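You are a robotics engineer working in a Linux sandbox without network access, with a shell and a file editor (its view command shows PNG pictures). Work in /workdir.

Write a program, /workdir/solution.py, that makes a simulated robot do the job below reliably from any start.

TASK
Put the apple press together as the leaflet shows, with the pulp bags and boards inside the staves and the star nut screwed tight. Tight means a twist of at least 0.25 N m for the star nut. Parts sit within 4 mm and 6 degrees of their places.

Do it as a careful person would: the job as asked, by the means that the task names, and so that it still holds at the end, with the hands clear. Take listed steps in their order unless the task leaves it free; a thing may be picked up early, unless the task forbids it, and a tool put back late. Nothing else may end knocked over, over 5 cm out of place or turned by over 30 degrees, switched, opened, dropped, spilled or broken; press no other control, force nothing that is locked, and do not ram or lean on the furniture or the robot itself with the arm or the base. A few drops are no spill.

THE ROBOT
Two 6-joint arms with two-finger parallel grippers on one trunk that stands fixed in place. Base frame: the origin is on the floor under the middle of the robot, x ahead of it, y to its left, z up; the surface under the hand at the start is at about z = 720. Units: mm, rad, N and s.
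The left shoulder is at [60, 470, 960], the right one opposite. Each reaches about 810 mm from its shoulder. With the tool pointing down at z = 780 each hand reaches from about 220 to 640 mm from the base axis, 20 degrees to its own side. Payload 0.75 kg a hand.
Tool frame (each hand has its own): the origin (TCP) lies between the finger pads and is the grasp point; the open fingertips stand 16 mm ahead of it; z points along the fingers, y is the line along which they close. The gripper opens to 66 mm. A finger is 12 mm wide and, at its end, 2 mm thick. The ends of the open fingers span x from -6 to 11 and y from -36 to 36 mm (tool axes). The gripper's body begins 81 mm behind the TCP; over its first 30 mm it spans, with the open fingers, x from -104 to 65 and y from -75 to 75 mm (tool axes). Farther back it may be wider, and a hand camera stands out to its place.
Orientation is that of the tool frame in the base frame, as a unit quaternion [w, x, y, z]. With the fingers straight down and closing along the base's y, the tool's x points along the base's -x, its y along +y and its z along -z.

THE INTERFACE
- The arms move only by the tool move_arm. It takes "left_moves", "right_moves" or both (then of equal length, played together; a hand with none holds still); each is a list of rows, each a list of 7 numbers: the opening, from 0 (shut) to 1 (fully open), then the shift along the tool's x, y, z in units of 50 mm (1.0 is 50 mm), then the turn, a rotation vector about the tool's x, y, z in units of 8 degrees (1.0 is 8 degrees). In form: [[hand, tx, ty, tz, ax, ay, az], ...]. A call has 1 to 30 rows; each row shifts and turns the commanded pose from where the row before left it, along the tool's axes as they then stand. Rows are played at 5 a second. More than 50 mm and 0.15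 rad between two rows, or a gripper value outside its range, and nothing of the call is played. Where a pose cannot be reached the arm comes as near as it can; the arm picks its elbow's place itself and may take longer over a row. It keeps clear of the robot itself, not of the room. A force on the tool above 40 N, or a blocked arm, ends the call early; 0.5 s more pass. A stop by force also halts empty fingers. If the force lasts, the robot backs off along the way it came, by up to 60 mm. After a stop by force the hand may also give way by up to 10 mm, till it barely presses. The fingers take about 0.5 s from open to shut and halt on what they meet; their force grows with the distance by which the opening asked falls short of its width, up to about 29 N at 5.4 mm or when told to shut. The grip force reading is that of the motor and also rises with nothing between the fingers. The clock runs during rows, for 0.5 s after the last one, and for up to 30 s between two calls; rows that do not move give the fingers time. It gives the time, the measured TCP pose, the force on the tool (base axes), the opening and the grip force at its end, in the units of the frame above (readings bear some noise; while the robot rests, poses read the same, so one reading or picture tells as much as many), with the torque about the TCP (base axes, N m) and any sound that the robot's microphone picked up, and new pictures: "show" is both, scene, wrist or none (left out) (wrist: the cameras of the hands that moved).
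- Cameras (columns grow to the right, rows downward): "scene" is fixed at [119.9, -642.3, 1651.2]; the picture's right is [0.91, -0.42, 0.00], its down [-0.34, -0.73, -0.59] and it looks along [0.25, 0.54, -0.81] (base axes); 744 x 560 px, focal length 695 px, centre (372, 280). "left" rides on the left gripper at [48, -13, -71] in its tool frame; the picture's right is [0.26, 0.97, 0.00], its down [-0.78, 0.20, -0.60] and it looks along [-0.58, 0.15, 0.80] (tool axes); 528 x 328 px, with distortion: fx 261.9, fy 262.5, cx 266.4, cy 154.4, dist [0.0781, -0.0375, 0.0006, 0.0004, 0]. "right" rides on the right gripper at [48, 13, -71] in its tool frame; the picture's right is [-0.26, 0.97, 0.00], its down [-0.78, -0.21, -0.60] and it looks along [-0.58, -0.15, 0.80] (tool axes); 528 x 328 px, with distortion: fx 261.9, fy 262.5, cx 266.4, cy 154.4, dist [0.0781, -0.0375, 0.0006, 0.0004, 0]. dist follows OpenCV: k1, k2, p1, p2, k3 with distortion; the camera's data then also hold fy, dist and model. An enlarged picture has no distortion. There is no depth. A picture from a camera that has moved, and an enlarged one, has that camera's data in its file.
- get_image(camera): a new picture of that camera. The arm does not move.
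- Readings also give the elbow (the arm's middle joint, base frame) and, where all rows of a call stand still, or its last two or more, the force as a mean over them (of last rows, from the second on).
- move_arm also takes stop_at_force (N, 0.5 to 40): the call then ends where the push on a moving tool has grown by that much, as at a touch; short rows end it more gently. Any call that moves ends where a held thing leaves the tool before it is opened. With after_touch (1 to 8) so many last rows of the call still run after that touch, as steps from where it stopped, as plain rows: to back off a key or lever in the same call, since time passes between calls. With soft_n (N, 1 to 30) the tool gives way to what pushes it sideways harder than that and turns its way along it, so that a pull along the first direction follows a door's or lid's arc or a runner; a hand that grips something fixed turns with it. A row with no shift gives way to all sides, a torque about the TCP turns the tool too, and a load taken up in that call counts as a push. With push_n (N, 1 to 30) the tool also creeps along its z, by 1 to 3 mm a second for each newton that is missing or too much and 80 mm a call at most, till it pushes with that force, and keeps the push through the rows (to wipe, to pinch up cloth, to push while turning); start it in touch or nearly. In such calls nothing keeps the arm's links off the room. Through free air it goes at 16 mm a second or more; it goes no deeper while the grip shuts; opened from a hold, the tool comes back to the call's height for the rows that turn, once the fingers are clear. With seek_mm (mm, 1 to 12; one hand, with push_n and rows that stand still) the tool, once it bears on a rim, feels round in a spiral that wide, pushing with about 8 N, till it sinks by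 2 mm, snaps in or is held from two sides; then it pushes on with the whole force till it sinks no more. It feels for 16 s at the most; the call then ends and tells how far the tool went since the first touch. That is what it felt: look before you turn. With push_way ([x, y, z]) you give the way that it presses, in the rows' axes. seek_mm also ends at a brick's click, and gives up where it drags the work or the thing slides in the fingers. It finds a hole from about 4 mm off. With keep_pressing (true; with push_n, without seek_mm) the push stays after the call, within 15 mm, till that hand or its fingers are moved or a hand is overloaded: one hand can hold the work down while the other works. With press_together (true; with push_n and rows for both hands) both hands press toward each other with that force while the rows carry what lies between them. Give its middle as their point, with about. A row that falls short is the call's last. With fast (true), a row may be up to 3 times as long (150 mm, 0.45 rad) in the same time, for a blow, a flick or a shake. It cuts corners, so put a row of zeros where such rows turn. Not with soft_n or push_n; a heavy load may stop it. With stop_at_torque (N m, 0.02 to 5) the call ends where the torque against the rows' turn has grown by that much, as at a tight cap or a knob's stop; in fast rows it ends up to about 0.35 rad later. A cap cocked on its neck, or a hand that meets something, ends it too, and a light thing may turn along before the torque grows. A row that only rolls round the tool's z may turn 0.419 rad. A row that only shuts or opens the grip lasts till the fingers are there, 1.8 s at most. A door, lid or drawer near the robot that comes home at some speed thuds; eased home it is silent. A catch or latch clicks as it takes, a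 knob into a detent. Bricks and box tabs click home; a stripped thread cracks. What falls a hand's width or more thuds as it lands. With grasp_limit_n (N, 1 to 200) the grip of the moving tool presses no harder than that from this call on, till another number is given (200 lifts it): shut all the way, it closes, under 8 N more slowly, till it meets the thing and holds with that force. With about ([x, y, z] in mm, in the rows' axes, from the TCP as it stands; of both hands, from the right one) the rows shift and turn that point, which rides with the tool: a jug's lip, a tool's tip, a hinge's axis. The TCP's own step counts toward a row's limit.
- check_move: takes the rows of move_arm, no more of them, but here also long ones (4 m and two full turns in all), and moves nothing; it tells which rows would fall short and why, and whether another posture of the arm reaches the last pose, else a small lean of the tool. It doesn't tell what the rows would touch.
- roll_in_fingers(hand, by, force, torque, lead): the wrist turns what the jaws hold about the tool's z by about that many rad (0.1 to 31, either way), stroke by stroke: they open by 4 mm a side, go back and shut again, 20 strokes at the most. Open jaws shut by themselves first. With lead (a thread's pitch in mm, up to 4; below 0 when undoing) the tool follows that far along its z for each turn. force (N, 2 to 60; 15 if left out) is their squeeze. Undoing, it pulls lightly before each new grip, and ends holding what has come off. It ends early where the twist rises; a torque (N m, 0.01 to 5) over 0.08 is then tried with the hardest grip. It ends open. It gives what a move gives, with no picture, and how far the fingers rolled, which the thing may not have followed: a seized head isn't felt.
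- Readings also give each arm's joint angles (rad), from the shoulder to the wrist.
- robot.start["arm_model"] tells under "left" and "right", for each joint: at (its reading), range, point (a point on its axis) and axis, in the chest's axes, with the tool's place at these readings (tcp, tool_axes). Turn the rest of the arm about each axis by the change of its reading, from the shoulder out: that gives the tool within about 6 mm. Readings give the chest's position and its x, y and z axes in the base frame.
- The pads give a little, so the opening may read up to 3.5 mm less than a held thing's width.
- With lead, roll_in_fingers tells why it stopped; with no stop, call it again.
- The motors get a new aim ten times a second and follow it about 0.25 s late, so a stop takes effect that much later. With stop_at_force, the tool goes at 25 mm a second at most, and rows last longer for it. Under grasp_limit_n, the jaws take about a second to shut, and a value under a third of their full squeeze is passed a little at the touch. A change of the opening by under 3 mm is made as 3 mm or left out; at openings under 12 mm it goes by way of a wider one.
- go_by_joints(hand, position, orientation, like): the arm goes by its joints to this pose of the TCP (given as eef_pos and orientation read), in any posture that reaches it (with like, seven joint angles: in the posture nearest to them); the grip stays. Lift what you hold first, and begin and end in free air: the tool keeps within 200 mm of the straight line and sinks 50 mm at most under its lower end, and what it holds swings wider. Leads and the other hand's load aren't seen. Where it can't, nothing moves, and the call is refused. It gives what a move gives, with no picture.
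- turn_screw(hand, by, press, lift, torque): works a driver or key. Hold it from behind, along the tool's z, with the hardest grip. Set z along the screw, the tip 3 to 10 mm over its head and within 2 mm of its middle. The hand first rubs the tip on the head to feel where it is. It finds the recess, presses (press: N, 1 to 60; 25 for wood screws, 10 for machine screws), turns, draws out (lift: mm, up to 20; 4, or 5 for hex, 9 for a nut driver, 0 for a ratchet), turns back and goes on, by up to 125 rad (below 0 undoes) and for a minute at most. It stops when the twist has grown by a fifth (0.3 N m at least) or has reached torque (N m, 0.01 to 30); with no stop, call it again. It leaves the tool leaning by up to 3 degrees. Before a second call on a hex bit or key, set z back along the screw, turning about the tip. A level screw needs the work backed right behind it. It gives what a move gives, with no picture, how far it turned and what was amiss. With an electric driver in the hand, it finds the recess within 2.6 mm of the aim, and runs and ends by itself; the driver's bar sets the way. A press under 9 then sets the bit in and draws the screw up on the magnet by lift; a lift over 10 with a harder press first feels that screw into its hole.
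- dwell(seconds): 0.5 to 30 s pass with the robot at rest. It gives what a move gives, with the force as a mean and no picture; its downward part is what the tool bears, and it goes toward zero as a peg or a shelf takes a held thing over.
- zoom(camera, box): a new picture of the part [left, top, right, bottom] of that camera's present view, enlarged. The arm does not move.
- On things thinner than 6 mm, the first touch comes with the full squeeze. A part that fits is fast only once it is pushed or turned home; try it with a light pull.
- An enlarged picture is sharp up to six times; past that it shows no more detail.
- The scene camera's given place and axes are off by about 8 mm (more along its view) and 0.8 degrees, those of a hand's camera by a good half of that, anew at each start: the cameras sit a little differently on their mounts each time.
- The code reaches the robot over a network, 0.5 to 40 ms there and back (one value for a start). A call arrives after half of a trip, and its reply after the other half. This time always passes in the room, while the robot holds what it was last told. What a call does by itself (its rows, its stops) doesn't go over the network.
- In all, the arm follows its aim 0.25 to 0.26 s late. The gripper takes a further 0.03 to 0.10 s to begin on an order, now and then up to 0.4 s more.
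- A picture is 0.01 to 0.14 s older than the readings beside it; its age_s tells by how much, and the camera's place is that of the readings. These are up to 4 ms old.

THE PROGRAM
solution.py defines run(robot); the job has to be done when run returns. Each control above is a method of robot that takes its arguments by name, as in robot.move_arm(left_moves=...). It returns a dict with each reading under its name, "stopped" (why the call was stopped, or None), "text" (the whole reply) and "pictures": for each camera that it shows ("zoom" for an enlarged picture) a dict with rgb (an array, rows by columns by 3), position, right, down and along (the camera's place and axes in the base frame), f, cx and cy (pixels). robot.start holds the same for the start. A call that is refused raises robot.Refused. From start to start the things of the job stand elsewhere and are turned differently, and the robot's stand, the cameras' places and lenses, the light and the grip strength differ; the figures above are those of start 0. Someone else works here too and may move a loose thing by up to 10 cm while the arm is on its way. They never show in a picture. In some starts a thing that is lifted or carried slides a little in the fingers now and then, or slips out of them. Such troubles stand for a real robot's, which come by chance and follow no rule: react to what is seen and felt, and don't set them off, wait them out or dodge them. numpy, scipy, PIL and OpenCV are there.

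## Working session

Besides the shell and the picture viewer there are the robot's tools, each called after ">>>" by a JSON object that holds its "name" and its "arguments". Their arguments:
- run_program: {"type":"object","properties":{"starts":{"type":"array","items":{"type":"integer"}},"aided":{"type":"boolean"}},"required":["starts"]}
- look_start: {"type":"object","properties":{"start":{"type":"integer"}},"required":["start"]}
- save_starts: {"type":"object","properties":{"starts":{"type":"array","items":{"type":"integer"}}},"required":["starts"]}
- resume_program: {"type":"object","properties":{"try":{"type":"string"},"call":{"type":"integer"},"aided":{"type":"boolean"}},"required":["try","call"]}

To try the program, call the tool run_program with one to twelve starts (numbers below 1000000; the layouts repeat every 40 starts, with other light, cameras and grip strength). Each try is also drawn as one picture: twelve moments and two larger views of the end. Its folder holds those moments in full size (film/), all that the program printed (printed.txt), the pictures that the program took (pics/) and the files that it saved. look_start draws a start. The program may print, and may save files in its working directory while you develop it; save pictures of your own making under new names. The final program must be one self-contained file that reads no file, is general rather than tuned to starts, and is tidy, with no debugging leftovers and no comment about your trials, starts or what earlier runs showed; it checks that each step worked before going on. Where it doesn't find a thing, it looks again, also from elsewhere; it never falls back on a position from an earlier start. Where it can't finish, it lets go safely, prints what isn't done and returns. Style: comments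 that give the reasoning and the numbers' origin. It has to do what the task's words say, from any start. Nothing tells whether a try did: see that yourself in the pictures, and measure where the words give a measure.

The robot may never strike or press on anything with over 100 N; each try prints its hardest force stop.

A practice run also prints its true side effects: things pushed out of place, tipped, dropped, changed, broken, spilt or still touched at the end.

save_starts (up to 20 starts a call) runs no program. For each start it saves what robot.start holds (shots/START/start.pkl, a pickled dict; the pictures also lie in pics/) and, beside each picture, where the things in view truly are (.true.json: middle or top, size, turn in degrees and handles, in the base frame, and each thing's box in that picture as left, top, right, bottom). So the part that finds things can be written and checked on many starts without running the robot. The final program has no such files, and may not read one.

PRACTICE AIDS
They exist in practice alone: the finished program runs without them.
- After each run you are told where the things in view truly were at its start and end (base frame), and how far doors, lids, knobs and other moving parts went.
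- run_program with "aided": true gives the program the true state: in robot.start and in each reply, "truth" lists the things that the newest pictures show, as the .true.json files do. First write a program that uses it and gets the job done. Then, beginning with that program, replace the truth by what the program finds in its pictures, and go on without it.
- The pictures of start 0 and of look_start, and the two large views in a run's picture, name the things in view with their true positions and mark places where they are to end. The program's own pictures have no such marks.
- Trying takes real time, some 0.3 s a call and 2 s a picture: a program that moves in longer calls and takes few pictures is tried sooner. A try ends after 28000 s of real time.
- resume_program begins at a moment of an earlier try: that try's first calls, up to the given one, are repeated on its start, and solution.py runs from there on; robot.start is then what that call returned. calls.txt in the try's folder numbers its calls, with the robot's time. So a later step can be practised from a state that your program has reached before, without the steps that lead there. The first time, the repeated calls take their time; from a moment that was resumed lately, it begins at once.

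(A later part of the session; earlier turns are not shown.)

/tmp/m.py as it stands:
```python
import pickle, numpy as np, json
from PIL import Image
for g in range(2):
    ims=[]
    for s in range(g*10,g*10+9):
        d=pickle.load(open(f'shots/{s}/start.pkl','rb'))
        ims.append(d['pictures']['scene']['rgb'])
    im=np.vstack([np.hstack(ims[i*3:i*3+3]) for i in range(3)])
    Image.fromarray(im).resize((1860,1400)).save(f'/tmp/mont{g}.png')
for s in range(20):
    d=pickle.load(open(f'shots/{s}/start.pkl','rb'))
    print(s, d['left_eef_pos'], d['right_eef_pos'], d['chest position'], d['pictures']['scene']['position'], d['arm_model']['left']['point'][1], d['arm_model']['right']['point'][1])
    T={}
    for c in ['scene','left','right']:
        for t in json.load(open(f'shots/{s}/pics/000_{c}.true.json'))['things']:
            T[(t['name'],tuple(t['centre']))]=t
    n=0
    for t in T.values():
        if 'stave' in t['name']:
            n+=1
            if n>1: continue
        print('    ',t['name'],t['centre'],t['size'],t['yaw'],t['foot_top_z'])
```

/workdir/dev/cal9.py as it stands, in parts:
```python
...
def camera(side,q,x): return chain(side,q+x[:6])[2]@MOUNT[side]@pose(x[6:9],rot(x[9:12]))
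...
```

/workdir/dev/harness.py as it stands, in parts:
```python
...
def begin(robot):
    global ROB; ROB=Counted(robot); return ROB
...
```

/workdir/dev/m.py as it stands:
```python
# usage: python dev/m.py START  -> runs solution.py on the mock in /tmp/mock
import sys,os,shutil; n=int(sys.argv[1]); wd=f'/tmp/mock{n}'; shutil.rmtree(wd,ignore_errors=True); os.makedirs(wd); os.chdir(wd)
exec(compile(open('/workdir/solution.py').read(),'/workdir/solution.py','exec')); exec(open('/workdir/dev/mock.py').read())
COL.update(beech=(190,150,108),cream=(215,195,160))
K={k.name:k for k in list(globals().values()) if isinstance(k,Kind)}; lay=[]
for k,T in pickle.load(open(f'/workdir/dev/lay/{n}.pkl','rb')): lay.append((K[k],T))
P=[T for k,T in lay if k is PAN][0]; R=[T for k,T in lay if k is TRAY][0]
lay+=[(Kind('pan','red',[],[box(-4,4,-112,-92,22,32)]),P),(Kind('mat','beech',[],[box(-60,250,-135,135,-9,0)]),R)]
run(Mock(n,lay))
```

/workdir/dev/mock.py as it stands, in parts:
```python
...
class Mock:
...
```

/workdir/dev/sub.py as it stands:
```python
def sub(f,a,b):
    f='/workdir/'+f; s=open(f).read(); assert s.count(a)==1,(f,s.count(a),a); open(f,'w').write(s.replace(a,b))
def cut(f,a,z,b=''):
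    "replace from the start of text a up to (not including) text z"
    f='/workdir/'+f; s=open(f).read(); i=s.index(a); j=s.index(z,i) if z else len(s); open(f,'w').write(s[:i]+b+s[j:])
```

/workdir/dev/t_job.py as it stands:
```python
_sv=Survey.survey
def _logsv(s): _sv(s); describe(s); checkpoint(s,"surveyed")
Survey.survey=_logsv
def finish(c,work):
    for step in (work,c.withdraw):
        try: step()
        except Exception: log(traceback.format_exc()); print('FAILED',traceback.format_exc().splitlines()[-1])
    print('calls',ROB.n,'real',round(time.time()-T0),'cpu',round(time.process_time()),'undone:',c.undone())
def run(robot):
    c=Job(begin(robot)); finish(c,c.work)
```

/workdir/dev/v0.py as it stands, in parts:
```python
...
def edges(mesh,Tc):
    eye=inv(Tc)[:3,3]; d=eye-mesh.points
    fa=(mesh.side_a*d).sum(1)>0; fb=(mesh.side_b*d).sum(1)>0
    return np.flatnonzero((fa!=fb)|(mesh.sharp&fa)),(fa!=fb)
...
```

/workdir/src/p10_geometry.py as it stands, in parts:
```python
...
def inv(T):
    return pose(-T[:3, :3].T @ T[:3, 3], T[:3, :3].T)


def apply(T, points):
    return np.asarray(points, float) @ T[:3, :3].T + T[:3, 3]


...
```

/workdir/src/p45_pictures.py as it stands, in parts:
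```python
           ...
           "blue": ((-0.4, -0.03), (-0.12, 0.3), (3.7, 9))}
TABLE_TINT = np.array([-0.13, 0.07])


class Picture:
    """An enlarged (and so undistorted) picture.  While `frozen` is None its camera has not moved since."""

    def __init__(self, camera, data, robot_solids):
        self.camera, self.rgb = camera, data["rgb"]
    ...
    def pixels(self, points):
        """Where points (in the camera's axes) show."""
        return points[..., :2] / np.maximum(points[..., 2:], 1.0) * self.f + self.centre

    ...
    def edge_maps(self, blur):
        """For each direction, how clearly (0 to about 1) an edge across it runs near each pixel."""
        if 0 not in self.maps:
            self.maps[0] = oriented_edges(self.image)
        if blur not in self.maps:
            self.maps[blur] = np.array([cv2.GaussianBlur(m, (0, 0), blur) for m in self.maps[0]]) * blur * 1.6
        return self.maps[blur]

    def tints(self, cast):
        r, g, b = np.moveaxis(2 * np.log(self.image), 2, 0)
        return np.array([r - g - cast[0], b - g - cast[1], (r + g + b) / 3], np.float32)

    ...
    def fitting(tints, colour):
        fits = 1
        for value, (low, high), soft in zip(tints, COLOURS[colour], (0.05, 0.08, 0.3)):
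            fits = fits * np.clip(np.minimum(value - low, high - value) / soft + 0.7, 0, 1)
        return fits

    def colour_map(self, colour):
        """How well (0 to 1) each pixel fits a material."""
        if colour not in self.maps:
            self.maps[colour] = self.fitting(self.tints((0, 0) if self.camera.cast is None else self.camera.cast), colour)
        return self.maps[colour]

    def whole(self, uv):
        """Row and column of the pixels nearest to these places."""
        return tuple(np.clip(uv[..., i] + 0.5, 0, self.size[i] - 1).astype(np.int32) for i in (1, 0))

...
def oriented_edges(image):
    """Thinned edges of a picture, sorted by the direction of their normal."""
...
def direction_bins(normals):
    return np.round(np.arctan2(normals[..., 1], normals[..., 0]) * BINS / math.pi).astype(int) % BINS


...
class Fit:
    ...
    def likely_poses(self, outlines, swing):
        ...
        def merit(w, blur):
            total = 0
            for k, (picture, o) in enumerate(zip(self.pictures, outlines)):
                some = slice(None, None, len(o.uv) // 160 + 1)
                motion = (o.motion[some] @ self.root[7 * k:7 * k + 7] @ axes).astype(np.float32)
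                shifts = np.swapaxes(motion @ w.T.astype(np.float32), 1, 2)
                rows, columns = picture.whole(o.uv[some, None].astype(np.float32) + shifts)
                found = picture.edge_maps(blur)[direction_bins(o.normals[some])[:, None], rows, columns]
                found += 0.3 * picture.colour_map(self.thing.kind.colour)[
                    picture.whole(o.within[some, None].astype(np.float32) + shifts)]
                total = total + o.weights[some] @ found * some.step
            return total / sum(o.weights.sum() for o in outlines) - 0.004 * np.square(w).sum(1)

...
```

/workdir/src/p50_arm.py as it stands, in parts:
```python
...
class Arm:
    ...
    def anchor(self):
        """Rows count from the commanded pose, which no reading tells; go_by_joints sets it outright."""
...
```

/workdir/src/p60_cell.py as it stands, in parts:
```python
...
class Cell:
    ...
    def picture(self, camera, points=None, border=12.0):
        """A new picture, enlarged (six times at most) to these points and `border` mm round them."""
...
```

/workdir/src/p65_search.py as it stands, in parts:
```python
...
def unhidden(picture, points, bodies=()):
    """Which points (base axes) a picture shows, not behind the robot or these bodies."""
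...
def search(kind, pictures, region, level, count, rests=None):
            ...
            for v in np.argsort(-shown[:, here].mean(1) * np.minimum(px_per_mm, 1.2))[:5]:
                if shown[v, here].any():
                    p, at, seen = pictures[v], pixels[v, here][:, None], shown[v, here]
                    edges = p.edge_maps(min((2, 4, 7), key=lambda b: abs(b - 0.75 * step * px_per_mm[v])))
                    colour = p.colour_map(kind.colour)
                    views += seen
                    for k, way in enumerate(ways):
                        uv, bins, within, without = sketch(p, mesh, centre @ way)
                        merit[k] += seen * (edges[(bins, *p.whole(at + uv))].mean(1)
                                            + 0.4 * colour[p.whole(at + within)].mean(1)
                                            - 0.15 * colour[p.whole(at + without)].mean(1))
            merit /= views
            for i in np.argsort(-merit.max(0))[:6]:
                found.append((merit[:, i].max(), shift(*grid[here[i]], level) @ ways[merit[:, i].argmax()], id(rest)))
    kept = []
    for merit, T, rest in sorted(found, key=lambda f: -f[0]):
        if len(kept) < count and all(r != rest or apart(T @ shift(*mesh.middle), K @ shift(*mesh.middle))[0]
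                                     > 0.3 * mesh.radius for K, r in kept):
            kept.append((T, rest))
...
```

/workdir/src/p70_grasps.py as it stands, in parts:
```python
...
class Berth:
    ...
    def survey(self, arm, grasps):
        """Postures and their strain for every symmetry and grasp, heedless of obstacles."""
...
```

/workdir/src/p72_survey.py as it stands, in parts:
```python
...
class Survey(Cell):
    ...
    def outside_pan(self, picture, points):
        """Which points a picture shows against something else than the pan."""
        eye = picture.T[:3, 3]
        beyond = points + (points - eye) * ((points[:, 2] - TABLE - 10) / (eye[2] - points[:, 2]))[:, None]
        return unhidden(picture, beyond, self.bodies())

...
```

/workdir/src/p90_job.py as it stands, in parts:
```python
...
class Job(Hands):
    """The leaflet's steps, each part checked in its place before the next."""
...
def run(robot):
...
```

>>> {"name": "run_program", "arguments": {"starts": [2,3,5,8,9,10,11,12,13,14]}}

```text
start 2: the program did not end by itself; ended at 114 s after 73 calls; force stops 0; side effects: none; picture: runs/038_start2/film.png
truly, at the start (base frame, mm): apple press pan middle [430.0, 71.0, 810.0], turned -85.0 degrees; oak stave middle [272.0, 440.0, 789.0], turned -90.0 degrees; oak stave middle [272.0, 396.0, 789.0], turned -90.0 degrees; oak stave middle [272.0, 352.0, 789.0], turned -90.0 degrees; oak stave middle [272.0, 308.0, 789.0], turned -90.0 degrees; oak stave middle [272.0, 264.0, 789.0], turned -90.0 degrees; oak stave middle [272.0, 220.0, 789.0], turned -90.0 degrees; oak stave middle [334.0, 440.0, 789.0], turned -90.0 degrees; oak stave middle [334.0, 396.0, 789.0], turned -90.0 degrees; oak stave middle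 [334.0, 352.0, 789.0], turned -90.0 degrees; oak stave middle [334.0, 308.0, 789.0], turned -90.0 degrees; oak stave middle [334.0, 264.0, 789.0], turned -90.0 degrees; oak stave middle [334.0, 220.0, 789.0], turned -90.0 degrees; basket hoop middle [460.0, 404.0, 751.0], turned -70.0 degrees; pulp bag middle [278.0, -143.0, 771.0], turned -90.0 degrees; half-round pressing board middle [480.0, -191.0, 737.0], turned 12.0 degrees
truly, at the end (base frame, mm): apple press pan middle [430.0, 71.0, 810.0], turned -85.0 degrees; oak stave middle [272.0, 440.0, 789.0], turned -90.0 degrees; oak stave middle [272.0, 396.0, 789.0], turned -90.0 degrees; oak stave middle [272.0, 352.0, 789.0], turned -90.0 degrees; oak stave middle [272.0, 308.0, 789.0], turned -90.0 degrees; oak stave middle [272.0, 264.0, 789.0], turned -90.0 degrees; oak stave middle [272.0, 220.0, 789.0], turned -90.0 degrees; oak stave middle [334.0, 440.0, 789.0], turned -90.0 degrees; oak stave middle [334.0, 396.0, 789.0], turned -90.0 degrees; oak stave middle [334.0, 352.0, 789.0], turned -90.0 degrees; oak stave middle [334.0, 308.0, 789.0], turned -90.0 degrees; oak stave middle [334.0, 264.0, 789.0], turned -90.0 degrees; oak stave middle [334.0, 220.0, 789.0], turned -90.0 degrees; basket hoop middle [460.0, 404.0, 751.0], turned -70.0 degrees; pulp bag middle [278.0, -143.0, 771.0], turned -90.0 degrees; half-round pressing board middle [480.0, -191.0, 737.0], turned 12.0 degrees

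start 3: the simulator could not run this start; take another

start 5: the simulator could not run this start; take another

start 8: the simulator could not run this start; take another

start 9: the simulator could not run this start; take another

start 10: the simulator could not run this start; take another

start 11: the program did not end by itself; ended at 111 s after 67 calls; force stops 0; side effects: none; picture: runs/038_start11/film.png
truly, at the start (base frame, mm): apple press pan middle [381.0, -191.0, 810.0], turned -91.0 degrees; oak stave middle [281.0, 196.0, 789.0], turned -90.0 degrees; oak stave middle [281.0, 152.0, 789.0], turned -90.0 degrees; oak stave middle [281.0, 108.0, 789.0], turned -90.0 degrees; oak stave middle [282.0, 64.0, 789.0], turned -90.0 degrees; oak stave middle [282.0, 20.0, 789.0], turned -90.0 degrees; oak stave middle [282.0, -24.0, 789.0], turned -90.0 degrees; oak stave middle [343.0, 196.0, 789.0], turned -90.0 degrees; oak stave middle [343.0, 152.0, 789.0], turned -90.0 degrees; oak stave middle [343.0, 108.0, 789.0], turned -90.0 degrees; oak stave middle [344.0, 64.0, 789.0], turned -90.0 degrees; oak stave middle [344.0, 20.0, 789.0], turned -90.0 degrees; oak stave middle [344.0, -24.0, 789.0], turned -90.0 degrees; basket hoop middle [468.0, 49.0, 751.0], turned 106.0 degrees; pulp bag middle [284.0, -397.0, 771.0], turned -91.0 degrees; half-round pressing board middle [475.0, -427.0, 737.0], turned -94.0 degrees
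truly, at the end (base frame, mm): apple press pan middle [381.0, -191.0, 810.0], turned -91.0 degrees; oak stave middle [281.0, 196.0, 789.0], turned -90.0 degrees; oak stave middle [281.0, 152.0, 789.0], turned -90.0 degrees; oak stave middle [281.0, 108.0, 789.0], turned -90.0 degrees; oak stave middle [282.0, 64.0, 789.0], turned -90.0 degrees; oak stave middle [282.0, 20.0, 789.0], turned -90.0 degrees; oak stave middle [282.0, -24.0, 789.0], turned -90.0 degrees; oak stave middle [343.0, 196.0, 789.0], turned -90.0 degrees; oak stave middle [343.0, 152.0, 789.0], turned -90.0 degrees; oak stave middle [343.0, 108.0, 789.0], turned -90.0 degrees; oak stave middle [344.0, 64.0, 789.0], turned -90.0 degrees; oak stave middle [344.0, 20.0, 789.0], turned -90.0 degrees; oak stave middle [344.0, -24.0, 789.0], turned -90.0 degrees; basket hoop middle [468.0, 49.0, 751.0], turned 106.0 degrees; pulp bag middle [284.0, -397.0, 771.0], turned -91.0 degrees; half-round pressing board middle [475.0, -427.0, 737.0], turned -94.0 degrees

start 12: the simulator could not run this start; take another

start 13: the simulator could not run this start; take another

start 14: the simulator could not run this start; take another
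```

```bash
cd /workdir; ls runs | grep 038; for n in 2 11; do echo == $n; cat runs/038_start$n/printed.txt | tail -5; tail -4 runs/038_start$n/log.txt | cut -c1-200; tail -2 runs/038_start$n/calls.txt; done; free -m; dmesg 2>/dev/null | tail -8; ps aux --sort=-rss | head -8 | cut -c1-200; cat /sys/fs/cgroup/memory.max /sys/fs/cgroup/memory.events 2>/dev/null
```

```text
038_start10
038_start11
038_start12
038_start13
038_start14
038_start2
038_start3
038_start5
038_start8
038_start9
== 2
  71     0   fit 40 pan l like 0.00 score 0.00 col 0.00 n 0 surp 0.0 moved [0. 0. 0.] [0. 0. 0.]
  73     0   fit 41 pan l like 0.00 score 0.00 col 0.00 n 0 surp 0.0 moved [0. 0. 0.] [0. 0. 0.]
  73     0 cover 17
  73     0 candidates rack 0.45 (304,373) l0 | 0.41 (304,284) l0 | 0.18 (241,373) l0 | 0.10 (342,377) l0
72 114.0 s move_arm
73 114.0 s zoom
== 11
  65     0   fit 37 pan l like 0.00 score 0.00 col 0.00 n 0 surp 0.0 moved [0. 0. 0.] [0. 0. 0.]
  67     0   fit 38 pan l like 0.00 score 0.00 col 0.00 n 0 surp 0.0 moved [0. 0. 0.] [0. 0. 0.]
  67     0 cover 14
  67     0 candidates rack 0.56 (311,85) l0 | 0.48 (312,41) l0 | 0.40 (595,594) l0 | 0.04 (638,487) l0
66 110.8 s move_arm
67 110.9 s zoom
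               total        used        free      shared  buff/cache   available
Mem:            3984         354        3637          13         215        3629
Swap:              0           0           0
USER       PID %CPU %MEM    VSZ   RSS TTY      STAT START   TIME COMMAND
root         1  0.2  0.3  66084 13956 ?        S<Ll 09:32   1:50 /process_api --firecracker-init --addr 0.0.0.0:2024 --max-ws-buffer-size 32768 --block-local-connections --log-vsock-port 5002 --contro
agent     8665  0.0  0.1   7112  4236 ?        R    23:20   0:00 ps aux --sort=-rss
agent      450  0.0  0.0   6184  3660 ?        Ss   09:32   0:00 bash /dev/fd/3
agent     8647  0.0  0.0   6184  3396 ?        S    23:20   0:00 bash /dev/fd/3
agent     8667  0.0  0.0   7696  3268 ?        S    23:20   0:00 cut -c1-200
agent     8666  0.0  0.0   7696  3124 ?        S    23:20   0:00 head -8
```

```bash
cd /workdir; for n in 3 5 8 9 10 12 13 14; do echo == $n $(ls runs/038_start$n); tail -1 runs/038_start$n/log.txt 2>/dev/null| cut -c1-150; done; grep -n "edge_maps\|colour_map" src/*.py | cut -c1-170; cat > /tmp/rss.py <<'EOF'
import resource,sys
sys.argv=['m.py','0']
import re
src=open('/workdir/dev/m.py').read().replace('run(Mock(n,lay))','c=Job(begin(Mock(n,lay))); print("rss0",resource.getrusage(0).ru_maxrss>>10); [a.anchor() for a in c.arms]; c.survey(); print("rss",resource.getrusage(0).ru_maxrss>>10)')
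exec(src)
EOF
python /tmp/rss.py
```

```text
== 3 dbg log.txt pics printed.txt solution.py
  69     0 candidates hoop 0.54 (533,302) l0 | 0.31 (539,305) l4 | 0.17 (656,-520) l4
== 5 dbg log.txt pics printed.txt solution.py
  65     0 candidates bag 0.69 (230,-240) l0 | 0.60 (265,-497) l0 | 0.20 (590,560) l1 | 0.20 (246,-233) l2 | 0.18 (276,-476) l3
== 8 dbg log.txt pics printed.txt solution.py
  70     0 candidates work board 0.69 (480,-316) l0 | 0.36 (409,-312) l0 | 0.24 (350,-311) l0 | 0.24 (683,-335) l0 | 0.23 (283,-312) l0
== 9 dbg log.txt pics printed.txt solution.py
  69     0 candidates block 0.54 (419,-53) l1 | 0.21 (415,-64) l83 | 0.21 (393,-560) l90 | 0.20 (393,-575) l90 | 0.10 (397,-660) l90
== 10 dbg log.txt pics printed.txt solution.py
  71     0 candidates block 0.55 (368,-222) l1 | 0.30 (367,-235) l86 | 0.24 (316,-292) l88 | 0.22 (342,345) l90 | 0.15 (354,343) l90
== 12 dbg log.txt pics printed.txt solution.py
  68     0 candidates washer 0.64 (484,-413) l0
== 13 dbg log.txt pics printed.txt solution.py
  67     0 candidates washer 0.57 (337,-408) l2 | 0.04 (576,-441) l2
== 14 dbg log.txt pics printed.txt solution.py
  72     0 candidates hoop 0.73 (504,217) l1 | 0.11 (657,-513) l4
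src/p45_pictures.py:59:    def edge_maps(self, blur):
src/p45_pictures.py:78:    def colour_map(self, colour):
src/p45_pictures.py:215:                found = picture.edge_maps(blur)[direction_bins(o.normals[some])[:, None], rows, columns]
src/p45_pictures.py:216:                found += 0.3 * picture.colour_map(self.thing.kind.colour)[
src/p45_pictures.py:262:        colour = sum(o.weights @ p.colour_map(self.thing.kind.colour)[p.whole(o.within)]
src/p45_pictures.py:276:            clear = np.minimum(p.edge_maps(1)[(bins, *p.whole(o.uv))] / 0.6, 1)
src/p65_search.py:44:        coloured = np.array([cv2.blur(p.colour_map(kind.colour), (int(1.6 * mesh.radius * k) + 1,) * 2)[p.whole(uv)]
src/p65_search.py:58:                    edges = p.edge_maps(min((2, 4, 7), key=lambda b: abs(b - 0.75 * step * px_per_mm[v])))
src/p65_search.py:59:                    colour = p.colour_map(kind.colour)
src/p72_survey.py:111:            red.append(np.mean([0] + [v for p in pictures for v in p.colour_map("red")[
src/p72_survey.py:236:                edges = picture.edge_maps(2)[(direction_bins(o.normals), *picture.whole(o.uv))]
src/p72_survey.py:237:                red = picture.colour_map("red")[picture.whole(o.within)]
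src/p72_survey.py:302:            return np.mean([0] + [v for p in pictures for v in p.colour_map("beech")[
rss0 87
rss 598
```

```bash
cd /workdir; cat > /tmp/e.py <<'EOF'
exec(open('/workdir/dev/sub.py').read())
cut('src/p45_pictures.py','    def edge_maps(self, blur):','    def tints(','''    def edges_at(self, uv, bins, blur):
        """How clearly (0 to about 1) an edge across each of these directions runs within `blur` px of each place."""
        if 0 not in self.maps:
            self.maps[0] = packed(oriented_edges(self.image))
        if blur not in self.maps:
            self.maps[blur] = np.array([packed(cv2.GaussianBlur(m * GRAIN, (0, 0), blur) * (blur * 1.6))
                                        for m in self.maps[0]])
        return self.maps[blur][(bins, *self.whole(uv))] * GRAIN

''')
cut('src/p45_pictures.py','    def colour_map(self, colour):','    def whole(','''    def colour_at(self, uv, colour, over=1):
        """How well (0 to 1) these places, each taken over a square of so many px, fit a material."""
        if colour not in self.maps:
            cast = (0, 0) if self.camera.cast is None else self.camera.cast
            self.maps[colour] = packed(self.fitting(self.tints(cast), colour))
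        return (self.maps[colour] if over == 1 else cv2.blur(self.maps[colour], (over, over)))[self.whole(uv)] * GRAIN

    def colour_of(self, points, colour):
        """The same for points in the base axes."""
        return self.colour_at(self.pixels(apply(inv(self.T), points)), colour)

''')
sub('src/p45_pictures.py','''TABLE_TINT = np.array([-0.13, 0.07])
''','''TABLE_TINT = np.array([-0.13, 0.07])
GRAIN = np.float32(1 / 160)     # what is worked out for every pixel is kept in one byte, in steps of this


def packed(values):
    return cv2.convertScaleAbs(values.reshape(len(values), -1), alpha=1 / float(GRAIN)).reshape(values.shape)
''')
sub('src/p45_pictures.py','''                rows, columns = picture.whole(o.uv[some, None].astype(np.float32) + shifts)
                found = picture.edge_maps(blur)[direction_bins(o.normals[some])[:, None], rows, columns]
                found += 0.3 * picture.colour_map(self.thing.kind.colour)[
                    picture.whole(o.within[some, None].astype(np.float32) + shifts)]
''','''                uv, within = (a[some, None].astype(np.float32) + shifts for a in (o.uv, o.within))
                found = (picture.edges_at(uv, direction_bins(o.normals[some])[:, None], blur)
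                         + 0.3 * picture.colour_at(within, self.thing.kind.colour))
''')
sub('src/p45_pictures.py','p.colour_map(self.thing.kind.colour)[p.whole(o.within)]','p.colour_at(o.within, self.thing.kind.colour)')
sub('src/p45_pictures.py','p.edge_maps(1)[(bins, *p.whole(o.uv))]','p.edges_at(o.uv, bins, 1)')
sub('src/p65_search.py','cv2.blur(p.colour_map(kind.colour), (int(1.6 * mesh.radius * k) + 1,) * 2)[p.whole(uv)]','p.colour_at(uv, kind.colour, int(1.6 * mesh.radius * k) + 1)')
sub('src/p65_search.py','''                    edges = p.edge_maps(min((2, 4, 7), key=lambda b: abs(b - 0.75 * step * px_per_mm[v])))
                    colour = p.colour_map(kind.colour)
''','''                    blur = min((2, 4, 7), key=lambda b: abs(b - 0.75 * step * px_per_mm[v]))
''')
sub('src/p65_search.py','''(edges[(bins, *p.whole(at + uv))].mean(1)
                                            + 0.4 * colour[p.whole(at + within)].mean(1)
                                            - 0.15 * colour[p.whole(at + without)].mean(1))''','''(p.edges_at(at + uv, bins, blur).mean(1)
                                            + 0.4 * p.colour_at(at + within, kind.colour).mean(1)
                                            - 0.15 * p.colour_at(at + without, kind.colour).mean(1))''')
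sub('src/p72_survey.py','''            red.append(np.mean([0] + [v for p in pictures for v in p.colour_map("red")[
                p.whole(p.pixels(apply(inv(p.T), points)))][self.outside_pan(p, points)]]))''','''            red.append(np.mean([0] + [v for p in pictures
                                      for v in p.colour_of(points, "red")[self.outside_pan(p, points)]]))''')
sub('src/p72_survey.py','''picture.edge_maps(2)[(direction_bins(o.normals), *picture.whole(o.uv))]''','picture.edges_at(o.uv, direction_bins(o.normals), 2)')
sub('src/p72_survey.py','''picture.colour_map("red")[picture.whole(o.within)]''','picture.colour_at(o.within, "red")')
sub('src/p72_survey.py','''[v for p in pictures for v in p.colour_map("beech")[
                p.whole(p.pixels(apply(inv(p.T), points)))][unhidden(p, points)]])''','''[v for p in pictures for v in p.colour_of(points, "beech")[unhidden(p, points)]])''')
EOF
python /tmp/e.py && python dev/build.py dev/harness.py dev/h_job.py dev/t_job.py && time python /tmp/rss.py; grep -E "candidates|confirm" /tmp/mock0/log.txt | cut -c1-150
```

```text
2587 lines
rss0 87
rss 305
  38    68 candidates leaflet 0.87 (740,-74) l0 | 0.41 (880,-76) l0 | 0.18 (874,-211) l0 | 0.04 (833,85) l0
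  74   112 candidates rack 0.63 (360,277) l0 | 0.63 (364,189) l0 | 0.33 (357,365) l0 | 0.31 (368,101) l0
  74   112 candidates work board 0.60 (427,-308) l0 | 0.21 (523,-308) l0 | 0.19 (641,-308) l0 | 0.10 (365,-309) l0 | 0.09 (398,-247) l0
  74   112 candidates hoop 0.70 (511,315) l0 | 0.63 (512,314) l0
  74   112 candidates bag 0.80 (328,-241) l0 | 0.76 (305,-378) l0 | 0.29 (322,-222) l1 | 0.16 (316,-264) l0 | 0.16 (339,-401) l91
  74   112 candidates block 0.74 (415,-191) l0 | 0.20 (414,-195) l104 | 0.16 (411,-202) l87 | 0.16 (311,338) l89 | 0.06 (391,322) l88
  74   112 candidates nut 0.79 (444,-432) l0 | 0.47 (446,-433) l179 | 0.33 (448,-435) l39 | 0.30 (440,-429) l40 | 0.16 (439,-427) l85
  74   112 candidates washer 0.54 (295,-148) l1 | 0.04 (673,115) l1
  74   112 candidates board 0.90 (522,-239) l1 | 0.74 (602,-385) l1 | 0.13 (319,205) l3 | 0.13 (422,-196) l2 | 0.12 (581,-402) l1
 100   132 confirm ['hoop', 'bag', 'bag', 'block', 'nut', 'washer', 'board', 'board'] false: []
real	0m42.066s
user	0m51.408s
sys	0m0.566s
```

```bash
(while true; do free -m | awk '/Mem/{print $3}'; sleep 10; done > /tmp/mem.txt 2>&1 &) ; sleep 1; echo started
```

```text
started
```

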